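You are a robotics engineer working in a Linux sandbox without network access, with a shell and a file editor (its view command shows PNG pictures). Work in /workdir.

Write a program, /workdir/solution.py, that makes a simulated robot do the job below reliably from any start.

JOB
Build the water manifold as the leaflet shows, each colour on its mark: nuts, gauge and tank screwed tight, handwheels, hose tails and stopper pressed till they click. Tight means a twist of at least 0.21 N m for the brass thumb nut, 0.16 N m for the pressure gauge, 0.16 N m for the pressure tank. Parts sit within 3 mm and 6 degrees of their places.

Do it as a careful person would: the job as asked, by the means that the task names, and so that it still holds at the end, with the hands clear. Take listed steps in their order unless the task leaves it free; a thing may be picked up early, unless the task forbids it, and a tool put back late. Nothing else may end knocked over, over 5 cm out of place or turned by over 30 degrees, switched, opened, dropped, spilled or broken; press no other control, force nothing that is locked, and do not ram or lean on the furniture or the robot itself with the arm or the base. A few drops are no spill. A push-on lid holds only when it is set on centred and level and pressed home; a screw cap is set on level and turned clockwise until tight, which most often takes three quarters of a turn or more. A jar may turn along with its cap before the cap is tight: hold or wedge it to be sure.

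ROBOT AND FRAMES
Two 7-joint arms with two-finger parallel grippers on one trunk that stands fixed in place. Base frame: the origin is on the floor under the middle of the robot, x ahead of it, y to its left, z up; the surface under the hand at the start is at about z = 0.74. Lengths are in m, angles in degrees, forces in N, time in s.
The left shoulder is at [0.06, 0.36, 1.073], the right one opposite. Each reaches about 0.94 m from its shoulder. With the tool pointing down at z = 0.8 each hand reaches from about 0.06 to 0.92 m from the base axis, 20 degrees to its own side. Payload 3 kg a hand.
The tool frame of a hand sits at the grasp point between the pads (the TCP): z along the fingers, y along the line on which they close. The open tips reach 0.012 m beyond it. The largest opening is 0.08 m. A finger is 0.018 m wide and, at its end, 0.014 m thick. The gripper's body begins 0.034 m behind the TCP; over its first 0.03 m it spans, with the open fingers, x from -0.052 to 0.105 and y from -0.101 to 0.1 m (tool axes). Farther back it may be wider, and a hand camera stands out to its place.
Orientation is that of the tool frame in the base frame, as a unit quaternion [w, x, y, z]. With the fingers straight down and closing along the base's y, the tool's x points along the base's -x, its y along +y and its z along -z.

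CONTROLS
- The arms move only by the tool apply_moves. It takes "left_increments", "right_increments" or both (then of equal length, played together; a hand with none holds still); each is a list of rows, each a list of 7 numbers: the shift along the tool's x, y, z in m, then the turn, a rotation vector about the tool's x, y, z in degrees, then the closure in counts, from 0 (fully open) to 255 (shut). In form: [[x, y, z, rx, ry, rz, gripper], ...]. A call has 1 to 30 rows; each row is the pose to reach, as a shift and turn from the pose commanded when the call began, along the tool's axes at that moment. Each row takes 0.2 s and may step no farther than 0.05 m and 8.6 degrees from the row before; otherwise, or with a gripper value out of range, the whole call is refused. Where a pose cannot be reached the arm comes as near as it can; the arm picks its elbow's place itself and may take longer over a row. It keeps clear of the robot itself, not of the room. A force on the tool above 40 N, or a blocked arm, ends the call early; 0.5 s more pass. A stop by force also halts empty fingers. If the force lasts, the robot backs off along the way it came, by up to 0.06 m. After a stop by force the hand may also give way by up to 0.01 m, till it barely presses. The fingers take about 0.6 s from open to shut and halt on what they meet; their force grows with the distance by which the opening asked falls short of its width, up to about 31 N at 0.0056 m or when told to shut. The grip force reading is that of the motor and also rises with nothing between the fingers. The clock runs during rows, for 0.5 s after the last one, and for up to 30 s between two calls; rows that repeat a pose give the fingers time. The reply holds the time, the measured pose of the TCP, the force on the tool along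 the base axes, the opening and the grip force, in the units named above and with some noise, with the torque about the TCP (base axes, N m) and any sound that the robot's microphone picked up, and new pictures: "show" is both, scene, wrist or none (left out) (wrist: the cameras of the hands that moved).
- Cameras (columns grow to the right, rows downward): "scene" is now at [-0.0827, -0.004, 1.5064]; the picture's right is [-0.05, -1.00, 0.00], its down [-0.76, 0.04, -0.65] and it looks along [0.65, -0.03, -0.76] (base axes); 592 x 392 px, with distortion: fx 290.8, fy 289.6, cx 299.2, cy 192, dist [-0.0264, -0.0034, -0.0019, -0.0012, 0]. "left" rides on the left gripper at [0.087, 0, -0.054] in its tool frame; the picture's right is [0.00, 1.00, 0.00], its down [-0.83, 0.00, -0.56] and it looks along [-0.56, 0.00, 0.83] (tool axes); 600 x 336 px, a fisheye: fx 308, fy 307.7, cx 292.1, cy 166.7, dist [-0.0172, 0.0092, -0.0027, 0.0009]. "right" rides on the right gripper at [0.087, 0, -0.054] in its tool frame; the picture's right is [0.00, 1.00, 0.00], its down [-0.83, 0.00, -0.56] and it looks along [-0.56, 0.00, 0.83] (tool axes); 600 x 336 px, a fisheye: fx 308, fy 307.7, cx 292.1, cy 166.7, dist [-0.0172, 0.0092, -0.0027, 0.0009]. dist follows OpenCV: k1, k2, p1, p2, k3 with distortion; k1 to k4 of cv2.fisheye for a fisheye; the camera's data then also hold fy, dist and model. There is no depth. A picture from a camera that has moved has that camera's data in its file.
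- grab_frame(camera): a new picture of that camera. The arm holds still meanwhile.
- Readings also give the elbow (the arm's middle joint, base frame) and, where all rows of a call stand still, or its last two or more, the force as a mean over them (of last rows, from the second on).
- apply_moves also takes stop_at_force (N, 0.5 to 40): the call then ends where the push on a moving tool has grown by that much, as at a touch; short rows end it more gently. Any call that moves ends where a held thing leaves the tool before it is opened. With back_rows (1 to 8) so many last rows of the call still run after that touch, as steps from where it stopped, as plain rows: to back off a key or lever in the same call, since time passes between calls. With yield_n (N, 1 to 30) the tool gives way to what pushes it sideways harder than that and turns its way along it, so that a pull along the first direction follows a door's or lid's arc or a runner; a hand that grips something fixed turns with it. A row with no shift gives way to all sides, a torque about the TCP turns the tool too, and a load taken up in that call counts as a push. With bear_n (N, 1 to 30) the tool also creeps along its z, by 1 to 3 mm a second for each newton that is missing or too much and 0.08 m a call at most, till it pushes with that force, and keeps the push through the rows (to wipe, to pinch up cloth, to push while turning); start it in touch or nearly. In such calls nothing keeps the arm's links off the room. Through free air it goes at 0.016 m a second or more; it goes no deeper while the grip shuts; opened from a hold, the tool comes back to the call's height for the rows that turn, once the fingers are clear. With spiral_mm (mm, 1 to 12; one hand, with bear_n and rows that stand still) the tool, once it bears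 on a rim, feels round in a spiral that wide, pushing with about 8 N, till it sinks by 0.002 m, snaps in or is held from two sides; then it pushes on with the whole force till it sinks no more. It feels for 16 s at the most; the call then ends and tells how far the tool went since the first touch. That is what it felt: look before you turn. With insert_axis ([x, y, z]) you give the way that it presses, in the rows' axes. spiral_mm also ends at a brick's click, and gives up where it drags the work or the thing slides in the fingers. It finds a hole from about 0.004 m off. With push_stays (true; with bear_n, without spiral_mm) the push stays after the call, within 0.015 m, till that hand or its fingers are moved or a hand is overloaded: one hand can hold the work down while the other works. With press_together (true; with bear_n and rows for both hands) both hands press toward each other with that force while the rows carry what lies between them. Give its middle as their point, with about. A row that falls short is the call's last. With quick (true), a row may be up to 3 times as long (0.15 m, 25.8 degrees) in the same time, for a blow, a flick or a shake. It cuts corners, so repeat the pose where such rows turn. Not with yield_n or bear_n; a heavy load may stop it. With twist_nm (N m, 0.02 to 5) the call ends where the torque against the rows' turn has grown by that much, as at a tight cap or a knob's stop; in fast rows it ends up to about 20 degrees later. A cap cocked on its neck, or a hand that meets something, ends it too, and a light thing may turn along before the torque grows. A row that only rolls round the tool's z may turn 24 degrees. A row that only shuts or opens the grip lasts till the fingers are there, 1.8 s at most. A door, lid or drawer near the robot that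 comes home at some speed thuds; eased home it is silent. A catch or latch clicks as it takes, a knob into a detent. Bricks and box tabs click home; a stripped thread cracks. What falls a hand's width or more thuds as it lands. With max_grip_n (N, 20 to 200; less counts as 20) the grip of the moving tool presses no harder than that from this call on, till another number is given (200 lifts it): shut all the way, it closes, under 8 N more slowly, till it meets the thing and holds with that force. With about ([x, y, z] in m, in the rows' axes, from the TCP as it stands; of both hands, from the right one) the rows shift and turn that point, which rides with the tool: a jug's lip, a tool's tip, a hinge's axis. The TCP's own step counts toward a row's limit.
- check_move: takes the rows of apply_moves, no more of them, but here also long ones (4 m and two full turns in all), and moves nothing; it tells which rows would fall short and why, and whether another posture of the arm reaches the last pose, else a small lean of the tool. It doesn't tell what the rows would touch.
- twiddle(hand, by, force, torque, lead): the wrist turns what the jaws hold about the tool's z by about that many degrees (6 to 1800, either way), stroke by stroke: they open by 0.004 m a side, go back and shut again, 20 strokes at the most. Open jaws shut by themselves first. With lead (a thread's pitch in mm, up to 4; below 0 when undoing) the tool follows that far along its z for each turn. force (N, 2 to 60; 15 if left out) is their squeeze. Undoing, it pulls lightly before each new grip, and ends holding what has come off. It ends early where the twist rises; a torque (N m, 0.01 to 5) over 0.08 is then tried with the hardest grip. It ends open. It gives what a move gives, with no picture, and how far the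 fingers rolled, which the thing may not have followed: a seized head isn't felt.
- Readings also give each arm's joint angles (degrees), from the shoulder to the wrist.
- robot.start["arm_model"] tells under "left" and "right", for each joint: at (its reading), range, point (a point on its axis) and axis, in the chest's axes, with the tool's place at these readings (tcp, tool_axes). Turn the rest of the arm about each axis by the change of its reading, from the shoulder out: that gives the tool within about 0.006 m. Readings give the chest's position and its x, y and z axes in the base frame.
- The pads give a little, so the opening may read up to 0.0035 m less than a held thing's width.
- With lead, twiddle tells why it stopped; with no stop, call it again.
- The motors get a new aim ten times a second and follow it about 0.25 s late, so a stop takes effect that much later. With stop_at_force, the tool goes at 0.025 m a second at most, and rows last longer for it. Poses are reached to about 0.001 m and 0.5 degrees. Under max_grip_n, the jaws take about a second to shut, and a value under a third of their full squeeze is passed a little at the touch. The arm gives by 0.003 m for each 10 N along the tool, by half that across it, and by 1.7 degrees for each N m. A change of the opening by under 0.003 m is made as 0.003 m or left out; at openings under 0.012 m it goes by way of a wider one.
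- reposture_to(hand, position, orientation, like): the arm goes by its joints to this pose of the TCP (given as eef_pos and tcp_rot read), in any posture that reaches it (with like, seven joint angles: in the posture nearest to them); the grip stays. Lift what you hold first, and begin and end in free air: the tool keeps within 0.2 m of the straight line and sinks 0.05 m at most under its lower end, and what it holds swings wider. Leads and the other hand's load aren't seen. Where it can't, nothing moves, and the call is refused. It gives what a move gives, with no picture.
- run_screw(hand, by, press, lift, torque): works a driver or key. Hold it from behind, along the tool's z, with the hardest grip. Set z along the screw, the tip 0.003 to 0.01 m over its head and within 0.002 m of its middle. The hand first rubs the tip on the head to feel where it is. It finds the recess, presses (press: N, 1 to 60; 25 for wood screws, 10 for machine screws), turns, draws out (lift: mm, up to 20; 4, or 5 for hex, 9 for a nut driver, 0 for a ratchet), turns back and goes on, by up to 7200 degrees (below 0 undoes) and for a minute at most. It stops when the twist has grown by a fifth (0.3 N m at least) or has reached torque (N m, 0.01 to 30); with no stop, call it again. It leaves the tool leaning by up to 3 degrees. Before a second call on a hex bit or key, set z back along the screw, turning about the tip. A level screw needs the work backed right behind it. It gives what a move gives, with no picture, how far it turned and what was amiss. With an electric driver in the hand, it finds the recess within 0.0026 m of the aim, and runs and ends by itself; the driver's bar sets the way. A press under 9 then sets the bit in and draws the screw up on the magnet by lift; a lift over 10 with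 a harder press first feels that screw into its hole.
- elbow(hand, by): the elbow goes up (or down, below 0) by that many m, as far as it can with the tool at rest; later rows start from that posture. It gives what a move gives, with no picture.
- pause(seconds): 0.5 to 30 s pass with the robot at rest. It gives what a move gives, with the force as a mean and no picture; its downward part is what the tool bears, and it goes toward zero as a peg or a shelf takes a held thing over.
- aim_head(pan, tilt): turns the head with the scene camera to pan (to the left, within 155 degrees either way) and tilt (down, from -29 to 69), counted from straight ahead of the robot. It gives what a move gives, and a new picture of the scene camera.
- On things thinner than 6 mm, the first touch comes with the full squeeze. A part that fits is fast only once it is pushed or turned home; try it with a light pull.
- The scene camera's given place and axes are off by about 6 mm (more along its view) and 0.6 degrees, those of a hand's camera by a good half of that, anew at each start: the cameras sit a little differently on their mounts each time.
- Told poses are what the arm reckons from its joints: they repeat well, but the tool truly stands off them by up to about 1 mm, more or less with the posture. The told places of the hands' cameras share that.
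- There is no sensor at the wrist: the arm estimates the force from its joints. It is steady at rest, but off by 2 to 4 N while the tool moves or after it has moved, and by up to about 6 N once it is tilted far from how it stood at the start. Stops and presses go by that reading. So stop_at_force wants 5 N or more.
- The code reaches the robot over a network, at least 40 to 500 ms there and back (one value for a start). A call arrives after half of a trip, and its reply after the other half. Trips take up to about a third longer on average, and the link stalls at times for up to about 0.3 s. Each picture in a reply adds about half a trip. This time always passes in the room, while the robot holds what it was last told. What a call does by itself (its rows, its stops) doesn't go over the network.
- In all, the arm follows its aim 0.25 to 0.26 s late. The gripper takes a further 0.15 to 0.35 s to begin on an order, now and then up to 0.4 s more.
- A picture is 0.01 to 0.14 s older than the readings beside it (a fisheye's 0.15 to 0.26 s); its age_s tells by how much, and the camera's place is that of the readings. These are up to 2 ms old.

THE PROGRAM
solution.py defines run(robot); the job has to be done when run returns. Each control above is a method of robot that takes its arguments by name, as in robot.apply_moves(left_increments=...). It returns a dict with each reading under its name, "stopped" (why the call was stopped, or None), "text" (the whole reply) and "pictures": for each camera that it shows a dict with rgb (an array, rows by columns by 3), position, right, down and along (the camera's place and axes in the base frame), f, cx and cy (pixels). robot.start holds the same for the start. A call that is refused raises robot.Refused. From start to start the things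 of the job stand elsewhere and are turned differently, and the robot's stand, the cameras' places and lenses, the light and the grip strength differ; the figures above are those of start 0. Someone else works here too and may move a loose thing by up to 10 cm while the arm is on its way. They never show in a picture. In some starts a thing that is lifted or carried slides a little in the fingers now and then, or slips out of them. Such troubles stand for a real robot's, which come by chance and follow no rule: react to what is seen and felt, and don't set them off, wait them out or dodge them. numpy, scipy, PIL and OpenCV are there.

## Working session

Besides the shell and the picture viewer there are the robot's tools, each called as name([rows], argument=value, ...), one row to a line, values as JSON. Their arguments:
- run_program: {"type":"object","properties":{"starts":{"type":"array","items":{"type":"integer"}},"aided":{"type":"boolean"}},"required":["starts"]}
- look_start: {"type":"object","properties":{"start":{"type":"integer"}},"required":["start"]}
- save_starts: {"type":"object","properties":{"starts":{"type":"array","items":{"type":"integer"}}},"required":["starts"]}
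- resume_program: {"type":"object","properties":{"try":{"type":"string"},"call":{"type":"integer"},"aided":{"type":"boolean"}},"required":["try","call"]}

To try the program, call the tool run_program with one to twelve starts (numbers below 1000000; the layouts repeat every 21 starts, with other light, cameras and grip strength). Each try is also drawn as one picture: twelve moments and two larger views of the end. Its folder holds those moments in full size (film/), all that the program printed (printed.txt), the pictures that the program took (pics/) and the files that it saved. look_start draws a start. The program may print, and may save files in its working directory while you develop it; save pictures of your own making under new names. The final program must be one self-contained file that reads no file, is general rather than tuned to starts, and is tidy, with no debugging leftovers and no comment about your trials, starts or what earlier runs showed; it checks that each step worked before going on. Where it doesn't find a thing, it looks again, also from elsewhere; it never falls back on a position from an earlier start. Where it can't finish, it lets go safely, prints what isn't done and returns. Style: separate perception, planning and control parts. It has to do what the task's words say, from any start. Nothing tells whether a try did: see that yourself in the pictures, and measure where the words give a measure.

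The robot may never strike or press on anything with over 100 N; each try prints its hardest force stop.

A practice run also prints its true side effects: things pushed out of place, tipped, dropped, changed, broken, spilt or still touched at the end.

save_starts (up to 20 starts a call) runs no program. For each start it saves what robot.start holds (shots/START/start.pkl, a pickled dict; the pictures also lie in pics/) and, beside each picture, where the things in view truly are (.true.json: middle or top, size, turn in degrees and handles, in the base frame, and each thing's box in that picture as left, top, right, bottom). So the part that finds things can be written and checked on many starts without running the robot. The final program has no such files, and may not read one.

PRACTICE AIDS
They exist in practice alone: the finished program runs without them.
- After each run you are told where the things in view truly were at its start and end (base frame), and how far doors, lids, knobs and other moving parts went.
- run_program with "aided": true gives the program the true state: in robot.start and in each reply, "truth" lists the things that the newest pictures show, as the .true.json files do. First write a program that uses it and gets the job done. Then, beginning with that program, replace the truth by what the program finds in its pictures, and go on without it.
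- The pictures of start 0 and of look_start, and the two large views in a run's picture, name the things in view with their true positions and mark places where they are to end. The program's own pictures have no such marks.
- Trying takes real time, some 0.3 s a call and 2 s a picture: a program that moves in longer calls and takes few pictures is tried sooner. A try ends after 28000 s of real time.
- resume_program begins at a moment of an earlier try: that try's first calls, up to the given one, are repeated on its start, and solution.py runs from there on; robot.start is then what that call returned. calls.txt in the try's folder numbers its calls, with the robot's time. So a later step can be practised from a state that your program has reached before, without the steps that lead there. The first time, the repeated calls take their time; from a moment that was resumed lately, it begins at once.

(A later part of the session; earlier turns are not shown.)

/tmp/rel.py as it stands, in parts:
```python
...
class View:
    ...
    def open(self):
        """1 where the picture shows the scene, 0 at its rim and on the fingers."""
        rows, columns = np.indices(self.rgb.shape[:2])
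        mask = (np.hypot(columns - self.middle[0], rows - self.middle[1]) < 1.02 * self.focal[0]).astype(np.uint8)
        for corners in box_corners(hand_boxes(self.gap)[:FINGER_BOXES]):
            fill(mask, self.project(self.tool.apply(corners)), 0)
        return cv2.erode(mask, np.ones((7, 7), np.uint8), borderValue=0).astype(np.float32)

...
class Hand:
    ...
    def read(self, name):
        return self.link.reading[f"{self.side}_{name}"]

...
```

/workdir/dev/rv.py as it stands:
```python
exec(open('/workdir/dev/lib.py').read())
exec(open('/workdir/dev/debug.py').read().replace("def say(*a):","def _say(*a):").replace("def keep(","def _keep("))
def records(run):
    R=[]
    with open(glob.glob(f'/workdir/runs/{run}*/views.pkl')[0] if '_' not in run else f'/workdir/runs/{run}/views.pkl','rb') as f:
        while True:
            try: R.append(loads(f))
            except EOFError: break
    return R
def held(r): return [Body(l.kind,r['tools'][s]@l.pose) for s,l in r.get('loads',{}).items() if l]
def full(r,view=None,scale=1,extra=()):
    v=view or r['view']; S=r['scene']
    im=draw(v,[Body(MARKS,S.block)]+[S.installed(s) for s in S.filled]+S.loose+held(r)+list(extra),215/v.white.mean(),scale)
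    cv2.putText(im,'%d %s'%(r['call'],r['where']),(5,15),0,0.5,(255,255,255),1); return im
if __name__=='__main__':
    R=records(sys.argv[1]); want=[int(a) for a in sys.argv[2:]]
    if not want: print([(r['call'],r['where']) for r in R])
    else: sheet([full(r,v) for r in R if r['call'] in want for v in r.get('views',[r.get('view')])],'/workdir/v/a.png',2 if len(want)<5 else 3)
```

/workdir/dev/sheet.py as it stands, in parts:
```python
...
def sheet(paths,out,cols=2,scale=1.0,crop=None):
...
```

run_program(starts=[143,144,145,147,150,154], aided=true)

```text
start 143: the program ran to its end; ended at 1380 s after 689 calls; force stops 0; side effects: none; picture: runs/032_start143/film.png
truly, at the start (base frame, m): manifold block middle [0.544, -0.023, 0.789], turned 93.0 degrees; valve cartridge middle [0.432, -0.286, 0.779], turned 164.0 degrees; valve cartridge middle [0.557, -0.445, 0.77], turned -164.0 degrees; valve cartridge middle [0.427, 0.389, 0.779], turned 35.0 degrees; valve cartridge middle [0.508, 0.464, 0.755], turned -179.0 degrees; keeper plate middle [0.425, -0.01, 0.759], turned -90.0 degrees; valve handwheel middle [0.447, -0.383, 0.756], turned -19.0 degrees; hose tail middle [0.481, -0.449, 0.751], turned -144.0 degrees; valve handwheel middle [0.361, -0.096, 0.751], turned 158.0 degrees; hose tail middle [0.381, -0.311, 0.759], turned -102.0 degrees; valve handwheel middle [0.445, 0.262, 0.756], turned 55.0 degrees; hose tail middle [0.495, 0.367, 0.759], turned 108.0 degrees; valve handwheel middle [0.596, 0.369, 0.756], turned 120.0 degrees; blanking stopper middle [0.375, 0.139, 0.755], turned 143.0 degrees; brass thumb nut middle [0.541, 0.275, 0.757], turned -57.0 degrees; brass thumb nut middle [0.678, -0.387, 0.757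], turned -179.0 degrees
truly, at the end (base frame, m): manifold block middle [0.542, -0.023, 0.789], turned 93.0 degrees; valve cartridge middle [0.576, -0.1, 0.805], turned 179.0 degrees; valve cartridge middle [0.571, -0.048, 0.805], turned -3.0 degrees; valve cartridge middle [0.568, 0.005, 0.805], turned -40.0 degrees; valve cartridge middle [0.566, 0.056, 0.805], turned 65.0 degrees; keeper plate middle [0.571, -0.021, 0.809], turned -86.0 degrees; valve handwheel middle [0.576, -0.1, 0.835], turned 12.0 degrees; hose tail middle [0.512, -0.051, 0.806], turned 175.0 degrees; valve handwheel middle [0.167, -0.023, 0.063], turned 25.0 degrees; hose tail middle [0.515, -0.103, 0.806], turned -178.0 degrees; valve handwheel middle [0.445, 0.262, 0.756], turned 55.0 degrees; hose tail middle [0.509, 0.001, 0.806], turned 143.0 degrees; valve handwheel middle [0.596, 0.369, 0.756], turned 120.0 degrees; blanking stopper middle [0.506, 0.053, 0.794], turned 148.0 degrees; brass thumb nut middle [0.562, 0.112, 0.82], turned -31.0 degrees; brass thumb nut middle [0.578, -0.155, 0.82], turned -174.0 degrees
Stopped: the bench does not show what is needed.
Not done: blue handwheel at -26 mm along the block; red handwheel at +26 mm along the block; red handwheel at +78 mm along the block; pressure gauge at -134 mm along the block; pressure tank at +134 mm along the block.

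start 144: the program ran to its end; ended at 1653 s after 751 calls; force stops 0; side effects: none; picture: runs/032_start144/film.png
truly, at the start (base frame, m): manifold block middle [0.455, -0.11, 0.789], turned -90.0 degrees; valve cartridge middle [0.491, -0.382, 0.779], turned -95.0 degrees; valve cartridge middle [0.284, -0.444, 0.779], turned -60.0 degrees; valve cartridge middle [0.329, 0.11, 0.779], turned 71.0 degrees; valve cartridge middle [0.396, 0.133, 0.779], turned 140.0 degrees; keeper plate middle [0.325, -0.11, 0.759], turned -90.0 degrees; valve handwheel middle [0.301, -0.506, 0.756], turned 102.0 degrees; hose tail middle [0.382, -0.375, 0.76], turned 1.0 degrees; valve handwheel middle [0.268, -0.184, 0.753], turned -133.0 degrees; hose tail middle [0.411, -0.544, 0.752], turned -137.0 degrees; valve handwheel middle [0.611, 0.216, 0.754], turned -75.0 degrees; hose tail middle [0.3, 0.264, 0.76], turned 3.0 degrees; valve handwheel middle [0.437, 0.28, 0.756], turned 147.0 degrees; blanking stopper middle [0.566, 0.305, 0.758], turned 134.0 degrees; brass thumb nut middle [0.382, 0.195, 0.757], turned -130.0 degrees; brass thumb nut middle [0.347, -0.358, 0.757], turned 173.0 degrees
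truly, at the end (base frame, m): manifold block middle [0.455, -0.108, 0.789], turned -90.0 degrees; valve cartridge middle [0.428, -0.031, 0.805], turned -71.0 degrees; valve cartridge middle [0.428, -0.083, 0.805], turned 9.0 degrees; valve cartridge middle [0.427, -0.134, 0.805], turned 127.0 degrees; keeper plate middle [0.428, -0.108, 0.809], turned -90.0 degrees; valve handwheel middle [0.428, -0.031, 0.835], turned -80.0 degrees; hose tail middle [0.487, -0.082, 0.806], turned 75.0 degrees; valve handwheel middle [0.428, -0.083, 0.835], turned -42.0 degrees; hose tail middle [0.487, -0.03, 0.806], turned -158.0 degrees; valve handwheel middle [0.427, -0.186, 0.835], turned -143.0 degrees; hose tail middle [0.487, -0.134, 0.806], turned 165.0 degrees; valve handwheel middle [0.427, -0.134, 0.835], turned 118.0 degrees; blanking stopper middle [0.488, -0.186, 0.794], turned 130.0 degrees; brass thumb nut middle [0.427, 0.026, 0.82], turned -124.0 degrees; brass thumb nut middle [0.428, -0.242, 0.82], turned 82.0 degrees; pressure gauge middle [0.487, 0.026, 0.812], turned -156.0 degrees
The manifold is built.

start 145: the program ran to its end; ended at 1258 s after 522 calls; force stops 0; side effects: none; picture: runs/032_start145/film.png
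truly, at the start (base frame, m): manifold block middle [0.496, -0.087, 0.789], turned -90.0 degrees; valve cartridge middle [0.514, -0.5, 0.779], turned 49.0 degrees; valve cartridge middle [0.526, -0.312, 0.779], turned -49.0 degrees; valve cartridge middle [0.41, 0.145, 0.779], turned 33.0 degrees; valve cartridge middle [0.477, 0.311, 0.779], turned 171.0 degrees; keeper plate middle [0.366, -0.086, 0.759], turned -90.0 degrees; valve handwheel middle [0.327, -0.275, 0.756], turned -62.0 degrees; hose tail middle [0.325, -0.141, 0.759], turned 19.0 degrees; valve handwheel middle [0.467, -0.305, 0.756], turned -85.0 degrees; hose tail middle [0.569, -0.473, 0.759], turned 95.0 degrees; valve handwheel middle [0.438, 0.243, 0.756], turned 41.0 degrees; hose tail middle [0.373, 0.199, 0.759], turned -130.0 degrees; valve handwheel middle [0.311, 0.093, 0.753], turned 102.0 degrees; blanking stopper middle [0.501, 0.204, 0.758], turned 94.0 degrees; brass thumb nut middle [0.332, 0.313, 0.757], turned 48.0 degrees; brass thumb nut middle [0.621, -0.473, 0.757], turned 133.0 degrees
truly, at the end (base frame, m): manifold block middle [0.494, -0.087, 0.789], turned -90.0 degrees; valve cartridge middle [0.467, -0.061, 0.805], turned 101.0 degrees; valve cartridge middle [0.466, -0.008, 0.805], turned -21.0 degrees; valve cartridge middle [0.467, -0.113, 0.805], turned 15.0 degrees; valve cartridge middle [0.466, -0.165, 0.805], turned 119.0 degrees; keeper plate middle [0.466, -0.087, 0.809], turned -90.0 degrees; valve handwheel middle [0.327, -0.275, 0.756], turned -62.0 degrees; hose tail middle [0.526, -0.009, 0.806], turned 157.0 degrees; valve handwheel middle [0.467, -0.305, 0.756], turned -85.0 degrees; hose tail middle [0.526, -0.061, 0.806], turned 29.0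 degrees; valve handwheel middle [0.438, 0.242, 0.756], turned 41.0 degrees; hose tail middle [0.509, -0.021, 0.81], turned -135.0 degrees; valve handwheel middle [0.309, 0.093, 0.753], turned 102.0 degrees; blanking stopper middle [0.501, 0.204, 0.758], turned 94.0 degrees; brass thumb nut middle [0.467, 0.047, 0.82], turned -72.0 degrees; brass thumb nut middle [0.465, -0.221, 0.82], turned -135.0 degrees
Stopped: the bench does not show what is needed.
Not done: red hose tail at +26 mm along the block; blanking stopper at +78 mm along the block; blue handwheel at -78 mm along the block; blue handwheel at -26 mm along the block; red handwheel at +26 mm along the block; red handwheel at +78 mm along the block; pressure gauge at -134 mm along the block; pressure tank at +134 mm along the block.

start 147: the program ran to its end; ended at 1549 s after 695 calls; force stops 0; side effects: none; picture: runs/032_start147/film.png
truly, at the start (base frame, m): manifold block middle [0.555, -0.01, 0.789], turned -90.0 degrees; valve cartridge middle [0.598, -0.28, 0.779], turned 15.0 degrees; valve cartridge middle [0.409, -0.304, 0.779], turned -122.0 degrees; valve cartridge middle [0.642, 0.422, 0.77], turned 54.0 degrees; valve cartridge middle [0.627, 0.323, 0.779], turned -98.0 degrees; keeper plate middle [0.425, -0.01, 0.759], turned -90.0 degrees; valve handwheel middle [0.369, -0.058, 0.754], turned -102.0 degrees; hose tail middle [0.669, -0.388, 0.759], turned 22.0 degrees; valve handwheel middle [0.448, -0.411, 0.756], turned 99.0 degrees; hose tail middle [0.535, -0.399, 0.759], turned -41.0 degrees; valve handwheel middle [0.464, 0.31, 0.756], turned 65.0 degrees; hose tail middle [0.581, 0.342, 0.76], turned -170.0 degrees; valve handwheel middle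 [0.383, 0.368, 0.756], turned -165.0 degrees; blanking stopper middle [0.528, 0.436, 0.749], turned -6.0 degrees; brass thumb nut middle [0.715, 0.392, 0.75], turned 178.0 degrees; brass thumb nut middle [0.621, -0.377, 0.757], turned -169.0 degrees
truly, at the end (base frame, m): manifold block middle [0.556, -0.011, 0.789], turned -90.0 degrees; valve cartridge middle [0.529, 0.016, 0.805], turned -52.0 degrees; valve cartridge middle [0.529, 0.068, 0.805], turned -92.0 degrees; valve cartridge middle [0.529, -0.089, 0.805], turned 1.0 degrees; valve cartridge middle [0.529, -0.037, 0.805], turned -137.0 degrees; keeper plate middle [0.529, -0.011, 0.809], turned -90.0 degrees; valve handwheel middle [0.529, 0.016, 0.835], turned -83.0 degrees; hose tail middle [0.588, 0.015, 0.806], turned -155.0 degrees; valve handwheel middle [0.529, 0.068, 0.835], turned -175.0 degrees; hose tail middle [0.588, 0.067, 0.806], turned 174.0 degrees; valve handwheel middle [0.529, -0.089, 0.836], turned -33.0 degrees; hose tail middle [0.588, -0.037, 0.806], turned 164.0 degrees; valve handwheel middle [0.529, -0.037, 0.835], turned -169.0 degrees; blanking stopper middle [0.588, -0.089, 0.794], turned 105.0 degrees; brass thumb nut middle [0.528, -0.145, 0.82], turned 110.0 degrees; brass thumb nut middle [0.528, 0.123, 0.82], turned -148.0 degrees
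Stopped: the bench does not show what is needed.
Not done: red handwheel at +78 mm along the block; pressure gauge at -134 mm along the block; pressure tank at +134 mm along the block.

start 150: the program ran to its end; ended at 1635 s after 811 calls; force stops 0; side effects: none; picture: runs/032_start150/film.png
truly, at the start (base frame, m): manifold block middle [0.455, 0.04, 0.789], turned -90.0 degrees; valve cartridge middle [0.448, -0.427, 0.756], turned -18.0 degrees; valve cartridge middle [0.48, -0.239, 0.779], turned 171.0 degrees; valve cartridge middle [0.323, 0.43, 0.779], turned 35.0 degrees; valve cartridge middle [0.495, 0.355, 0.779], turned -74.0 degrees; keeper plate middle [0.325, 0.04, 0.759], turned -90.0 degrees; valve handwheel middle [0.423, -0.205, 0.756], turned 28.0 degrees; hose tail middle [0.4, -0.399, 0.751], turned -168.0 degrees; valve handwheel middle [0.384, -0.306, 0.756], turned -52.0 degrees; hose tail middle [0.324, -0.153, 0.759], turned -144.0 degrees; valve handwheel middle [0.26, 0.273, 0.751], turned 84.0 degrees; hose tail middle [0.452, 0.454, 0.759], turned -108.0 degrees; valve handwheel middle [0.322, 0.246, 0.756], turned 83.0 degrees; blanking stopper middle [0.31, 0.319, 0.758], turned 135.0 degrees; brass thumb nut middle [0.598, 0.454, 0.757], turned 75.0 degrees; brass thumb nut middle [0.532, -0.349, 0.757], turned -57.0 degrees
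truly, at the end (base frame, m): manifold block middle [0.452, 0.039, 0.789], turned -89.0 degrees; valve cartridge middle [0.424, 0.065, 0.805], turned 144.0 degrees; valve cartridge middle [0.425, -0.039, 0.805], turned -160.0 degrees; valve cartridge middle [0.425, 0.013, 0.805], turned -112.0 degrees; keeper plate middle [0.425, 0.038, 0.809], turned -89.0 degrees; valve handwheel middle [0.424, 0.065, 0.835], turned 27.0 degrees; hose tail middle [0.483, 0.117, 0.806], turned 163.0 degrees; valve handwheel middle [0.423, 0.117, 0.835], turned -19.0 degrees; hose tail middle [0.484, 0.065, 0.806], turned -137.0 degrees; valve handwheel middle [0.425, -0.039, 0.835], turned 2.0 degrees; hose tail middle [0.485, 0.013, 0.806], turned 169.0 degrees; valve handwheel middle [0.425, 0.013, 0.835], turned 71.0 degrees; blanking stopper middle [0.485, -0.039, 0.794], turned 144.0 degrees; brass thumb nut middle [0.423, 0.173, 0.82], turned -37.0 degrees; brass thumb nut middle [0.426, -0.095, 0.82], turned 11.0 degrees; pressure gauge middle [0.483, 0.173, 0.812], turned 55.0 degrees
Stopped: the bench does not show what is needed.
Not done: pressure tank at +134 mm along the block.

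start 154: the program ran to its end; ended at 1505 s after 703 calls; force stops 0; side effects: none; picture: runs/032_start154/film.png
truly, at the start (base frame, m): manifold block middle [0.605, -0.06, 0.789], turned -90.0 degrees; valve cartridge middle [0.508, -0.52, 0.756], turned -40.0 degrees; valve cartridge middle [0.769, -0.415, 0.77], turned -76.0 degrees; valve cartridge middle [0.427, 0.35, 0.779], turned -131.0 degrees; valve cartridge middle [0.591, 0.243, 0.779], turned 118.0 degrees; keeper plate middle [0.475, -0.06, 0.759], turned -90.0 degrees; valve handwheel middle [0.658, -0.437, 0.756], turned -74.0 degrees; hose tail middle [0.475, -0.411, 0.759], turned -99.0 degrees; valve handwheel middle [0.419, -0.336, 0.754], turned 172.0 degrees; hose tail middle [0.434, -0.434, 0.759], turned -108.0 degrees; valve handwheel middle [0.418, 0.063, 0.753], turned -50.0 degrees; hose tail middle [0.399, 0.106, 0.75], turned -134.0 degrees; valve handwheel middle [0.511, 0.195, 0.756], turned 14.0 degrees; blanking stopper middle [0.68, 0.344, 0.758], turned 111.0 degrees; brass thumb nut middle [0.581, 0.372, 0.75], turned -149.0 degrees; brass thumb nut middle [0.697, -0.49, 0.75], turned -99.0 degrees
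truly, at the end (base frame, m): manifold block middle [0.601, -0.059, 0.789], turned -90.0 degrees; valve cartridge middle [0.572, -0.034, 0.805], turned 62.0 degrees; valve cartridge middle [0.572, 0.018, 0.805], turned -39.0 degrees; valve cartridge middle [0.574, -0.137, 0.805], turned -177.0 degrees; valve cartridge middle [0.573, -0.086, 0.805], turned 79.0 degrees; keeper plate middle [0.573, -0.058, 0.809], turned -90.0 degrees; valve handwheel middle [0.572, 0.018, 0.835], turned -25.0 degrees; hose tail middle [0.632, 0.019, 0.806], turned -159.0 degrees; valve handwheel middle [0.572, -0.034, 0.835], turned -37.0 degrees; hose tail middle [0.633, -0.033, 0.806], turned -143.0 degrees; valve handwheel middle [0.573, -0.086, 0.835], turned 58.0 degrees; hose tail middle [0.633, -0.084, 0.806], turned -111.0 degrees; valve handwheel middle [0.574, -0.137, 0.835], turned -61.0 degrees; blanking stopper middle [0.633, -0.137, 0.794], turned 127.0 degrees; brass thumb nut middle [0.572, 0.074, 0.82], turned 64.0 degrees; brass thumb nut middle [0.573, -0.194, 0.82], turned -71.0 degrees
The manifold is built.
```

```bash
cd /workdir; for r in runs/032_*; do echo == $r; grep -E "SETBACK|leant|out of reach|REFUSED|TEST" $r/log.txt | grep -v "let fall" | cut -c1-150 | sed 's/ mm along the block//' | head -24; done
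```

```text
== runs/032_start143
  58   103 SETBACK the blue cartridge slipped out of the hand
  88   148 TEST FALL blue cartridge at -26 row 8 of 15 [ 0.56 -0.24  0.91]
 103   168 SETBACK the blue cartridge slipped out of the hand
 169   296 TEST FALL red cartridge at +78 row 8 of 13 [0.52 0.02 0.92]
 218   376 TEST FALL thumb nut at -134 row 5 of 6 [ 0.59 -0.19  0.85]
 370   781 SETBACK the arm did not get to its pose
 373   786 SETBACK in recovery the blue hose tail slipped out of the hand
 373   786 SETBACK the blue hose tail slipped out of the hand
 533  1108 TEST FALL blue handwheel at -78 row 8 of 8 [ 0.57 -0.1   0.87]
 581  1198 TEST FALL blue handwheel at -26 row 4 of 24 [0.49 0.01 0.93]
== runs/032_start144
 135   242 TEST FALL thumb nut at -134 row 5 of 9 [0.4  0.11 0.84]
 188   385 SETBACK the thumb nut does not show where it was
 309   688 TEST FALL blue hose tail at -78 row 7 of 13 [ 0.46 -0.    0.92]
 389   894 TEST FALL blue hose tail at -26 row 7 of 13 [ 0.46 -0.02  0.93]
 578  1278 SETBACK the fingers missed the red handwheel
 594  1303 TEST FALL red handwheel at +26 row 7 of 13 [0.41 0.05 0.87]
 628  1367 TEST FALL red handwheel at +78 row 8 of 13 [0.52 0.02 0.87]
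== runs/032_start145
 139   257 TEST FALL thumb nut at -134 row 8 of 17 [ 0.56 -0.25  0.88]
 281   664 SETBACK the blue hose tail does not show where it was
 308   720 TEST FALL blue hose tail at -26 row 6 of 16 [ 0.47 -0.01  0.92]
 412   934 TEST FALL red hose tail at +26 row 10 of 13 [ 0.49 -0.09  0.9 ]
== runs/032_start147
  58   117 TEST FALL blue cartridge at -78 row 8 of 9 [0.54 0.03 0.86]
 171   348 TEST FALL thumb nut at -134 row 5 of 15 [ 0.6  -0.25  0.87]
 323   770 SETBACK the blue hose tail does not show where it was
 455  1060 TEST FALL blue handwheel at -26 row 5 of 16 [ 0.43 -0.03  0.84]
 494  1133 TEST FALL red handwheel at +26 row 7 of 11 [0.5  0.09 0.87]
 531  1213 REFUSED the robot refused a move: it found no way there; nothing moved
 549  1250 TEST FALL red handwheel at +78 row 4 of 4 [ 0.53 -0.09  0.87]
== runs/032_start150
  69   132 SETBACK the blue cartridge slipped out of the hand
  94   176 TEST FALL blue cartridge at -26 row 9 of 13 [0.42 0.05 0.91]
 101   189 SETBACK the blue cartridge does not show where it was
 108   202 SETBACK the blue cartridge does not show where it was
 236   470 SETBACK the blue cartridge did not go in
 371   754 TEST FALL thumb nut at +134 row 4 of 9 [ 0.48 -0.22  0.83]
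 383   773 SETBACK the fingers missed the thumb nut
 625  1298 TEST FALL red handwheel at +26 row 6 of 9 [0.39 0.09 0.87]
 689  1415 TEST FALL pressure gauge at -134 row 5 of 6 [0.51 0.17 0.87]
 760  1562 TEST FALL pressure tank at +134 row 4 of 14 [ 0.45 -0.03  0.95]
== runs/032_start154
  58   105 TEST FALL blue cartridge at -78 row 8 of 13 [ 0.66 -0.16  0.86]
 166   294 TEST FALL thumb nut at -134 row 8 of 10 [0.57 0.15 0.86]
 229   444 TEST FALL thumb nut at +134 row 7 of 14 [ 0.64 -0.34  0.85]
 414   869 SETBACK the blue handwheel does not show where it was
 429   894 TEST FALL blue handwheel at -78 row 5 of 14 [ 0.68 -0.32  0.86]
 480   993 TEST FALL blue handwheel at -26 row 5 of 6 [ 0.54 -0.05  0.87]
 515  1060 TEST FALL red handwheel at +26 row 7 of 11 [0.55 0.02 0.87]
 566  1179 TEST FALL red handwheel at +78 row 6 of 20 [ 0.53 -0.06  0.92]
```

```bash
cd /workdir; sed -n 1,390p dev/src/40_scene.py
```

```text
# ======================================================================================
# Perception: the cameras' errors, the furniture and the parts
# ======================================================================================

BOARD_TOP = BENCH_HEIGHT + BOARD_HEIGHT
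BLOCK_TOP = BOARD_TOP + BLOCK_HEIGHT
MOST_DENIALS = 6           # after so many, what looks like a part from afar is taken for something else


class Calibration:
    """How far one arm's camera, joints and fingers truly stand off their told places, and how it shows white."""

    SPRINGS = np.r_[springs([4 * MM] * 3 + [0.5] * 3), 1 / np.radians([0.1] * 7)]

    def __init__(self, chain):
        self.chain, self.errors, self.fingers, self.white = chain, np.zeros(13), Pose(), USUAL_WHITE

    @property
    def mount(self):
        return Pose(self.errors[:3], spun(self.errors[3:6]))

    def deflection(self, joints):
        return self.chain.deflection(joints, self.errors[6:])

    def slopes(self, view, centre):
        """The camera's shift and turn about `centre` for each of the errors."""
        _, _, axes, points = self.chain.forward(view.joints[None])
        axes, points = np.vstack([view.pose.R.T, axes[0]]), np.vstack([[view.pose.p] * 3, points[0]])
        return np.block([[view.pose.R.T, np.zeros((3, 3))], [np.cross(axes, centre - points), axes]]).T

    def learn_white(self, views, block):
        strip = block.apply([[x * MM, 4 * MM, 0] for x in range(-140, 141, 10)])
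        shades = [sample(view.shades, view.project(strip[None]))[0][view.shows(strip)] for view in views]
        self.white = np.median(np.vstack(shades), 0)

    def learn_fingers(self, views):
        """Fits the dark pads of the open hand to what stays the same in all its views."""
        view, light = views[0], np.sqrt(np.median([view.rgb for view in views], 0).mean(2)).astype(np.float32)
        edges = PAD_EDGES + view.gap / 2 * LEFT
        edges = view.tool.apply(np.vstack([edges, edges[:, ::-1] * [1, -1, 1]]))
        points = np.linspace(edges[:, 0], edges[:, 1], 6)
        tangents, shift = np.tile(unit(edges[:, 1] - edges[:, 0]), (len(points), 1)), np.zeros(3)
        for reach in (9, 5, 3):
            scan = Scan(view, np.vstack(points) + shift, tangents, reach)
            _, offsets, peaked = scan.peaks(-scan.fall(sample(light, scan.lines), 2))
            shift += Borders(scan.slopes, offsets, peaked).step(0.2 * reach, np.eye(3) / (2 * MM), shift)
        self.fingers = self.fingers.shifted(shift @ view.tool.R * [1, 0, 1])   # along y the fingers have play
        say("fingers", view.side, self.fingers.p / MM)  #DBG


def calibrate(calibrations, views, block):
    """Fits the errors of both arms and the block's pose to the block's marks in the views."""
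    start, moved = Body(MARKS, block), np.zeros(6 + 2 * 13)
    stiffness = np.diag(np.r_[springs((0.05, 0.05, 0.3 * MM, 0.01, 0.01, 30)), np.tile(Calibration.SPRINGS, 2)])
    marks = start
    for reach in (10, 7, 4, 2, 2):
        many = []
        for view in views:
            borders = find_borders(view, marks, reach)
            own = -borders.slopes @ calibrations[view.side].slopes(view, marks.centre)
            slopes = np.hstack([borders.slopes, *(own * (side == view.side) for side in SIDES)])
            many.append(replace(borders, slopes=slopes))
        borders = Borders.joined(many)
        step = borders.step(0.4 * reach, stiffness, moved)
        moved += step
        marks = Body(MARKS, block.turned(spun(moved[3:6]), start.centre).shifted(moved[:3]))
        for side, errors in zip(SIDES, moved[6:].reshape(2, 13)):
            calibrations[side].errors = errors.copy()
            if reach == 7:
                calibrations[side].learn_white([view for view in views if view.side == side], marks.pose)
        for view in views:
            view.calibrate(calibrations[view.side])
    return borders.judge(marks, step)


def rectangle(x, y):
    return np.array(list(itertools.product(x, y, [0]))) * MM


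def find_block(views):
    """The block's rough pose by the pattern of its marks, or None."""
    top = rectangle((-150, 150), (-55, 52))
    marks = [solid for solid in MARKS.solids if solid.colour in (RED, BLUE)]
    pattern = [(RED, -0.15, top), (BLUE, -0.15, top), (GREY, 0.15, top),
               *((solid.colour, 1, solid.corners) for solid in marks), *((GREY, 0, solid.corners) for solid in marks)]
    plan = FloorPlan(views, BLOCK_TOP, (0.55, 0), (0.35, 0.5), cell=4 * MM)
    pose, _ = plan.match(pattern, range(0, 360, 6))
    pose, score = plan.match(pattern, heading(pose.x) + np.arange(-4, 5))
    say("block", round(score, 2))  #DBG
    return pose if score > 0.25 else None


def find_board(views, block):
    """The board's pose by its rim, or None."""
    pattern = [(BENCH, 1, rectangle((-445, 445), (-185, 190))), (BENCH, -1, rectangle((-420, 420), (-165, 165))),
               (BENCH, 0, rectangle((-395, 395), (-145, 140)))]
    plan = FloorPlan(views, BOARD_TOP, block.p, (0.4, 0.65), cell=4 * MM)
    pose, score = plan.match(pattern, np.arange(-120, -60, 2))
    say("board", round(score, 2))  #DBG
    if score <= 0.15:
        return None
    return fit_pose(Body(BOARD, pose), views, (8, 5, 3), FLAT, others=[Body(BLOCK, block)]).body.pose


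def find_leaflet(views, board):
    """The leaflet's pose by its lower edge, or None."""
    pattern = [(GREY, -1, rectangle((-240, 240), (-20, 20))), (GREY, 1, rectangle((-210, 210), (0, 20)))]
    plan = FloorPlan(views, BENCH_HEIGHT + 4 * MM, board.apply([0, 0.27, 0]), (0.15, 0.45), cell=4 * MM)
    pose, score = plan.match(pattern, np.arange(-115, -65, 2))
    sheet = Body(LEAFLET, pose @ Pose(R=turn(AHEAD, LEAFLET_SLOPE)))
    say("leaflet", round(score, 2))  #DBG
    return fit_pose(sheet, views, (10, 6, 3), FLAT).body.pose if score > 0.3 else None


class Scene:
    """What is known of the workplace: the furniture, the loose parts and the slots that are filled or were tried."""

    ZONE = ((-0.56, 0.56), (-0.23, 0.42))

    def __init__(self, block, board, leaflet, filled, tried=(), hands=(), unconfirmed=()):
        self.block, self.board, self.leaflet = block, board, leaflet
        self.filled, self.tried, self.loose, self.hands = filled, tried, [], hands
        self.unconfirmed = unconfirmed

    def installed(self, slot):
        return Body(slot.kind.installed, slot.pose(self.block, slot.kind.seated))

    def bodies(self, *without):
        """Everything that stands on the bench, without the given loose parts and slots."""
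        back_sheet = self.leaflet.turned(turn(UP, 180), self.leaflet.apply(2 * LEAFLET.middle))
        return [Body(BLOCK, self.block), Body(HOLDERS, self.board),
                Body(LEAFLET, self.leaflet), Body(LEAFLET, back_sheet),
                *(self.installed(slot) for slot in self.filled if slot not in without),
                *(body for body in self.loose if body not in without)]

    def floor(self, points):
        """The height of bench, board or block under each point."""
        def over(pose, solid):
            local = pose.local(points)[..., :2]
            return ((local > solid.bounds[0][:2]) & (local < solid.bounds[1][:2])).all(-1)
        levels = [over(self.block, BLOCK.solids[1]), over(self.board, BOARD.solids[0])]
        return np.select(levels, [BLOCK_TOP, BOARD_TOP], BENCH_HEIGHT)

    def in_zone(self, point):
        return all(low < value < high for value, (low, high) in zip(self.board.local(point), self.ZONE))

    def denials(self, body):
        """How often a close view has failed to show such a part in this very place."""
        return sum(other.kind is body.kind and norm(other.centre - body.centre) < 3 * MM for other in self.unconfirmed)

    def missing(self):
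        """The kinds of which not every piece is accounted for."""
        known = [thing.kind for thing in self.loose + self.filled + [hand.load for hand in self.hands if hand.load]]
        return [kind for kind in [PLATE, *ROUND_PARTS] if known.count(kind) < kind.count]


def resting(kind, axes, spot, floor):
    """A body with these axes that has its middle over `spot` and its lowest point at height `floor`."""
    lowest = ((kind.skin - kind.middle) @ axes[2]).min()
    return Body(kind, Pose(np.r_[spot[:2], floor - lowest] - axes @ kind.middle, axes))


def best_views(views, point, count):
    """The views that show the point from nearest and most steeply."""
    rim = point + circle(0.025, 0, 6)
    merits = [view.shows(rim).mean() ** 2 * unit(view.pose.p - point)[2] / norm(view.pose.p - point) for view in views]
    return [views[i] for i in np.argsort(merits)[::-1][:count] if merits[i] > 0.35 * max(merits)]


def blobs_in(views, scene, known):
    """The patches of colour that no known body accounts for, the largest first."""
    found = []
    for view in views:
        nadir = np.r_[view.pose.p[:2], BOARD_TOP + 15 * MM]
        chip = Chip(view, nadir, 1.3 * norm(view.pose.p - nadir), known, cell=2.5 * MM, hiding=False)
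        found += [(area * unit(view.pose.p - point)[2] ** 2, colour, point) for area, colour, point in chip.blobs()
                  if 90 < area < 8000 and scene.in_zone(point)]
    return sorted(found, key=lambda blob: -blob[0])


def weigh(body, chips):
    """The evidence for the body in square mm, and its share of what could show of the body."""
    evidence, shown, whole = sum(chip.evidence(body) for chip in chips)
    return evidence, evidence / max(shown, 0.3 * whole, 1)


def floor_gap(body, scene):
    return np.percentile(body.skin[:, 2] - scene.floor(body.skin), 1)


def plausibility(body, scene):
    """Less than 1 for a body that floats, sinks into the floor, stands on its head or leans."""
    gap = floor_gap(body, scene)
    tolerance = 0.5 if body.kind.is_disc or body.tilt < 30 else 15
    leans = min(abs(body.tilt - tilt) for tilt in body.kind.rests) > tolerance
    borne = np.interp(abs(gap) / MM, (1, 4, 13, 18), (1, 0.7, 0.7, 0.4))
    return borne * (0.75 if body.tilt > 110 else 1) * (0.8 if leans else 1)


def guesses_at(kinds, centre, floor, chips):
    """The few ways in which parts of these kinds would best explain the colours round a spot."""
    span = np.arange(-27, 28, 1.5)
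    shifts = np.array(list(itertools.product(span, span, (0, -9, 8)))) * MM
    moves = [(chip.project(centre + shifts) - chip.half)[None] for chip in chips]
    scored = []
    for kind in kinds:
        for tilt in kind.rests + kind.leans:
            for yaw in range(0, 360, 360 if tilt % 180 == 0 else 45 if kind.is_disc else 15):
                body = resting(kind, turn(UP, yaw) @ turn(LEFT, tilt), centre, floor)
                sums = sum(chip.evidence_when_shifted(body, move)[0] for chip, move in zip(chips, moves))
                score = sums.max() * (1 if tilt in kind.rests else 0.85)
                scored.append((score, Body(kind, body.pose.shifted(shifts[sums.argmax()]))))
    scored.sort(key=lambda guess: -guess[0])
    guesses = []
    for score, body in scored:
        alike = [other for other in guesses if other.kind is body.kind]
        distinct = all(angle_between(body.pose.z, other.pose.z) > 35 for other in alike)
        likely = score > (0.6 if alike else 0.5) * scored[0][0] > 0
        if likely and (body.tilt < 1 or not alike or distinct and len(guesses) < 4):
            guesses.append(body)
    return guesses


def identify(kinds, spot, views, scene, known):
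    """The part of these kinds that best explains the views round a spot, or None."""
    centre = np.r_[spot[:2], scene.floor(spot) + 18 * MM]
    views = best_views(views, centre, 4)
    if not views:
        return None
    chips = [Chip(view, centre, 0.035 + max(kind.radius for kind in kinds), known) for view in views]
    fits = []
    for guess in guesses_at(kinds, centre, scene.floor(spot), chips):
        fits.append(fit_pose(guess, views, others=known))
        free = fits[-1].body
        if (gap := floor_gap(free, scene)) < -MM:
            raised = Body(free.kind, free.pose.shifted(-gap * UP))
            fits[-1] = fit_pose(raised, views, (4, 3, 2, 2), AT_HEIGHT, others=known)
        if round(guess.tilt) in guess.kind.rests:
            axes = turn(UP, heading(free.pose.z)) @ turn(LEFT, guess.tilt)
            flat = resting(guess.kind, axes, free.centre, scene.floor(free.centre))
            fits.append(fit_pose(flat, views, (4, 3, 2, 2), RESTING, others=known))
    results = []
    for fit in fits:
        evidence, share = weigh(fit.body, chips)
        results.append((evidence * (1 - fit.error) * plausibility(fit.body, scene), share, fit))
    if not results:
        return None
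    best, share, fit = max(results, key=lambda result: result[0])
    rival = max((score for score, _, other in results if other.body.kind is not fit.body.kind), default=0)
    fit.body.doubtful = rival > 0.75 * best or plausibility(fit.body, scene) < 0.6 or fit.body.tilt > 120
    fit.body.note = (share, fit.agreement, fit.error, [(r[2].body.kind.name, round(r[2].body.tilt), round(heading(r[2].body.pose.z)), round(r[0])) for r in results])  #DBG
    return fit.body if share > 0.37 and fit.agreement > 0.35 else None


def find_plate(scene, views):
    """The keeper plate, where the views show it lying loose, or None."""
    pattern = [(GREY, -0.5, rectangle((-165, 165), (-28, 28))), (GREY, 1, rectangle((-149, 149), (-16, 16)))]
    plan = FloorPlan(views, BOARD_TOP + 13 * MM, scene.board.p, (0.4, 0.6), cell=4 * MM)
    pose, score = plan.match(pattern, range(0, 180, 3))
    fit = fit_pose(Body(PLATE, pose.shifted(-5 * MM * UP)), views, leeway=UNROLLED, axes=pose.R, others=scene.bodies())
    say("plate", round(score, 2), round(fit.agreement, 2), fit.body.pose.p, fit.body.tilt)  #DBG
    return fit.body if score > 0.4 and fit.agreement > 0.4 else None


def find_parts(scene, views):
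    """Adds to the scene the missing parts that the views show; one may also have stayed in the slot that is next."""
    slot = next((slot for slot in SLOTS if slot not in scene.filled), None)
    if slot and slot.kind in scene.missing() and slot in scene.tried:
        share, proud = see_slot(slot, best_views(views, scene.installed(slot).centre, 2) or views, scene)
        if share > 0.6 and proud > -2.5 * MM:
            scene.filled.append(slot)
    if PLATE in scene.missing() and (plate := find_plate(scene, views)):
        scene.loose.append(plate)
    failed = []
    for _ in range(3):
        before = len(scene.loose)
        for _, colour, spot in blobs_in(views, scene, scene.bodies()) if scene.missing() else ():
            kinds = [kind for kind in scene.missing() if colour in kind.colours]
            explained = any(norm(body.skin[:, :2] - spot[:2]).min() < 0.02 for body in scene.loose[before:])
            if kinds and not explained and not any(colour == c and norm(spot - p) < 0.012 for c, p in failed):
                body = identify(kinds, spot, views, scene, scene.bodies())
                if body and norm((body.centre - spot)[:2]) > 0.015:
                    body = identify(kinds, body.centre, views, scene, scene.bodies())
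                if body and scene.denials(body) < MOST_DENIALS:
                    scene.loose.append(body)
                else:
                    failed.append((colour, spot))
        if len(scene.loose) == before:
            break


def share_in(view, body, others):
    """How well the view bears the body out, from -1 to 1; about 0 where it does not show the body's place."""
    if view.pose.local(body.centre)[2] < 0.03 or not view.shows(body.skin[::20]).any():
        return 0.0
    return weigh(body, [Chip(view, body.centre, 1.3 * body.kind.radius, others)])[1]


def forget_moved(scene, views):
    """Takes the loose parts out of the scene that the views no longer show in their places; returns them."""
    moved = []
    for body in scene.loose:
        clear = [view for view in views
                 if view.steepness(body.centre) < 55 and view.shows(body.skin[::20]).mean() > 0.6]
        if clear and max(share_in(view, body, scene.bodies(body)) for view in clear) < -0.1:
            moved.append(body)
    scene.loose = [body for body in scene.loose if body not in moved]
    return moved


def confirm(body, view, scene):
    """The loose part as a close view shows it, or None if it is not there."""
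    others = scene.bodies(body)
    if body.kind is not PLATE:
        body = identify([body.kind], body.centre, [view, *body.views[:3]], scene, others)
    if body is None:
        return None
    fit = fit_pose(body, [view], (4, 3, 2, 2), TOUCH_UP, others=others)
    share = share_in(view, fit.body, others)
    say("confirm", body.kind.name, "ag %.2f share %.2f" % (fit.agreement, share), "shift", (fit.body.centre - body.centre) / MM)  #DBG
    is_there = min(fit.agreement, share) > 0.25 and fit.agreement + share > 0.95
    return replace(fit.body, views=body.views) if is_there else None


def see_load(load, views, scene):
    """Where the views show a held part to be in the hand; the first view is the holder's own."""
    tool, body, others = views[0].tool, Body(load.kind, views[0].tool @ load.pose), scene.bodies()

    def fit_slid(start, reaches=(12, 8, 6, 4, 3, 2, 2)):
        return fit_pose(start, views, reaches, SLID_IN_HAND, axes_from(-UP, tool.y), others, tool.p)

    firm = fit_pose(body, views, (8, 5, 3, 2, 2), IN_HAND, tool.R, others)
    slid = fit_slid(body, (18, 12, 8, 6, 4, 3, 2, 2))
    if min(firm.agreement, slid.agreement) < 0.35 and max(firm.agreement, slid.agreement) < 0.6:
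        starts = [Body(body.kind, body.pose.turned(turn(tool.y, angle), tool.p).shifted(-sag * UP))
                  for angle, sag in itertools.product((-24, -12, 0, 12, 24), (0, 8 * MM))]
        likeliest = max(starts, key=lambda start: sum(share_in(view, start, []) for view in views))
        slid = closer(slid, fit_slid(likeliest))
    if slid.error < firm.error - 0.17 and slid.agreement < 0.7:
        slid = closer(slid, fit_slid(slid.body))
    fit = slid if slid.error < firm.error - 0.17 and slid.support > 12 else firm
    say("load", load.kind.name, "firm %.2f slid %.2f ag %.2f n %d" % (firm.error, slid.error, fit.agreement, fit.support), "was", load.pose.p / MM, load.pose.z, "is", tool.local(fit.body.pose.p) / MM, fit.body.pose.z @ tool.R)  #DBG
    return replace(load, pose=tool.inverse() @ fit.body.pose) if fit.agreement > 0.35 else load


def see_foot(load, view, scene):
    """Where a held part that stands on the block is in the hand, going by its threaded foot if that shows."""
    body, others = Body(load.kind, view.tool @ load.pose), scene.bodies()
    fit = fit_pose(body, [view], (8, 5, 3, 2, 2), STANDING, view.tool.R, others)
    pose = fit.body.pose if fit.agreement > 0.35 else body.pose
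    above = Body(replace(load.kind, solids=load.kind.solids[1:]), pose)
    foot = fit_pose(Body(FOOT, pose), [view], (6, 4, 3, 2, 2), SLIDING, others=[above, *others])
    say("foot: body ag %.2f" % fit.agreement, view.tool.local(pose.p) / MM, pose.z @ view.tool.R, "was", load.pose.p / MM, "foot %d of %d" % (foot.support, foot.shown), view.tool.local(foot.body.pose.p) / MM)  #DBG
    if foot.support > max(4, foot.shown / 2):
        pose = foot.body.pose
    return replace(load, pose=view.tool.inverse() @ pose)


def fit_marks(scene, block, views, leeway, held=()):
    """The block's marks fitted to the views, leaving out what the parts hide of them."""
    marks = Body(MARKS, block.shifted((BLOCK_TOP - block.p[2]) * UP))
    others = [*held, *(Body(slot.kind.installed, slot.pose(marks.pose, slot.kind.seated)) for slot in scene.filled)]
    fit = fit_pose(marks, views, (8, 5, 3, 2, 2), leeway, others=others)
    if fit.agreement < 0.75:
        fit = closer(fit, fit_pose(marks, views, (24, 16, 10, 6, 4, 2, 2), leeway, others=others))
    return fit


def follow_block(scene, views, held=()):
    """Brings the block's pose up to date; false if the views show that its marks are not about where they were."""
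    fit = fit_marks(scene, scene.block, views, NUDGED, held)
    say("block ag %.2f n %d" % (fit.agreement, fit.support), (fit.body.pose.p - scene.block.p) / MM, round(wrap(heading(fit.body.pose.x) - heading(scene.block.x)), 2))  #DBG
    if found := fit.support > 3 + fit.shown / 2:
        scene.block = fit.body.pose
    return found or fit.shown < 20


def see_slot(slot, views, scene):
    """How well the views bear out that the slot holds its part, from -1 to 1, and how far above its seat that is."""
    seated = scene.installed(slot)
    others = [scene.installed(other) for other in scene.filled if (other.x, other.y) != (slot.x, slot.y)]
    starts = [Body(seated.kind, seated.pose.shifted(proud * UP))
              for proud in np.arange(0, slot.kind.lodged - slot.kind.seated, 6 * MM)]
    start = max(starts, key=lambda start: sum(share_in(view, start, others) for view in views))
    fit = fit_pose(start, views, (10, 6, 4, 2, 2), IN_SLOT, others=others)
    share = np.mean([share_in(view, fit.body, others) for view in views])
    say("slot", str(slot), "ag %.2f n %d share %.2f" % (fit.agreement, fit.support, share), (fit.body.pose.p - seated.pose.p) / MM)  #DBG
    return share, fit.body.pose.p[2] - seated.pose.p[2]
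```

```bash
cd /workdir; export OMP_NUM_THREADS=1; for s in "147 549" "150 760" "145 412"; do set -- $s; echo == $1; awk -v n=$2 '$1>=n' runs/032_start$1/log.txt | grep -v "^ *File\|^    " | cut -c1-200 | sed 's/scene:.*MISSING/scene MISSING/' | head -14; python3 dev/rv.py 032_start$1 | tr ')' '\n' | tail -8 | tr '\n' ' '; echo; done; ls runs/032_start150/film
```

```text
== 147
 549  1250    > apply_moves {}  ['heard: thud']
 549  1250 TEST FALL red handwheel at +78 mm along the block row 4 of 4 [ 0.53 -0.09  0.87]
 549  1250 SETBACK the red handwheel was let fall (test)
 554  1257 block ag 0.85 n 334 [ 0.87  0.33 -0.18] 0.22
 554  1257 scene MISSING ['red handwheel']
 562  1275 block 0.58
 600  1329 survey agreement 0.69 [ 0.56 -0.01  0.8 ] -89.92209698685228
 600  1329 board 0.63
 600  1329 leaflet 0.76
 600  1329 scene MISSING ['red handwheel']
 606  1365 block 0.54
 644  1421 survey agreement 0.62 [ 0.56 -0.01  0.8 ] -89.87987698960545
 644  1421 board 0.69
 644  1421 leaflet 0.76
, (534, 'hand_over/hover' , (536, 'advance/hand_over' , (554, 'survey' , (600, 'survey' , (644, 'survey' , (688, 'survey' , (692, 'survey' ] 
== 150
 760  1562 TEST FALL pressure tank at +134 mm along the block row 4 of 14 [ 0.45 -0.03  0.95]
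 760  1562 SETBACK the pressure tank was let fall (test)
 765  1568 block ag 0.91 n 420 [-0.11  0.33  0.12] 0.11
 765  1568 scene MISSING ['pressure tank']
 771  1577 block 0.63
 809  1626 survey agreement 0.77 [0.45 0.04 0.8 ] -89.03502357862234
 809  1626 board 0.69
 809  1626 leaflet 0.83
 809  1626 scene MISSING ['pressure tank']
 809  1626 Traceback (most recent call last):
<run_path>.Unfinished: the bench does not show what is needed
, (717, 'finish/inspect' , (733, 'finish/inspect' , (737, 'fetch/hover' , (747, 'hand_over/hover' , (750, 'advance/hand_over' , (765, 'survey' , (809, 'survey' ] 
== 145
 412   934 TEST FALL red hose tail at +26 mm along the block row 10 of 13 [ 0.49 -0.09  0.9 ]
 412   934 SETBACK the red hose tail was let fall (test)
 417   940 block ag 0.84 n 488 [-0.33  0.41  0.34] -0.09
 417   940 scene: pressure tank [ 613 -319  774] t92 y-19 | pressure gauge [630   4 775] t0 y10 | red handwheel [436 243 758] t3 y134 | blue handwheel [ 327 -274  756] t0 y-131 | blue handwheel [ 467 
 423   978 block ag 0.87 n 464 [ 0.85 -0.64  0.29] -0.05
 423   978 scene: pressure tank [ 613 -319  774] t92 y-19 | pressure gauge [630   4 775] t0 y10 | red handwheel [436 243 758] t3 y134 | blue handwheel [ 327 -274  756] t0 y-131 | blue handwheel [ 467 
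 429  1018 block 0.43
 468  1070 survey agreement 0.8 [ 0.5  -0.09  0.8 ] -90.08172542124979
 468  1070 board 0.66
 468  1070 leaflet 0.87
 468  1070 scene: pressure tank [ 612 -319  774] t92 y-19 | pressure gauge [630   3 776] t0 y42 | red hose tail [508 -20 811] t90 y135 | blue handwheel [ 467 -304  757] t0 y-72 | blue handwheel [ 327 
 472  1105 block ag 0.82 n 451 [-0.14  0.01 -0.06] -0.02
 472  1105 scene: pressure tank [ 612 -319  774] t92 y-19 | pressure gauge [630   3 776] t0 y42 | blue handwheel [ 467 -304  757] t0 y-72 | blue handwheel [ 327 -274  756] t0 y-64 | red handwheel [436
 478  1142 block 0.4
, (402, 'advance/hand_over' , (417, 'survey' , (423, 'survey' , (468, 'survey' , (472, 'survey' , (516, 'survey' , (520, 'survey' ] 
00_0s.png
01_39s.png
02_113s.png
03_161s.png
04_229s.png
05_349s.png
06_581s.png
07_816s.png
08_1009s.png
09_1180s.png
10_1458s.png
11_1635s.png
```

```bash
cd /workdir; export OMP_NUM_THREADS=1; cat > /tmp/a.py <<'E'
exec(open('/workdir/dev/rv.py').read().split("if __name__")[0])
ims=[]
for run,call in (('032_start147',554),('032_start150',765),('032_start145',417)):
    for r in records(run):
        if r['call']==call:
            ims+= [full(r,v) for v in r['views']]
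            print(run,[(t.get('name'),t.get('middle')) for t in r['truth'] if 'tank' in t.get('name','')])
sheet(ims,'/workdir/v/a.png',2)
E
python3 /tmp/a.py
```

```text
032_start147 []
032_start150 []
032_start145 []
```

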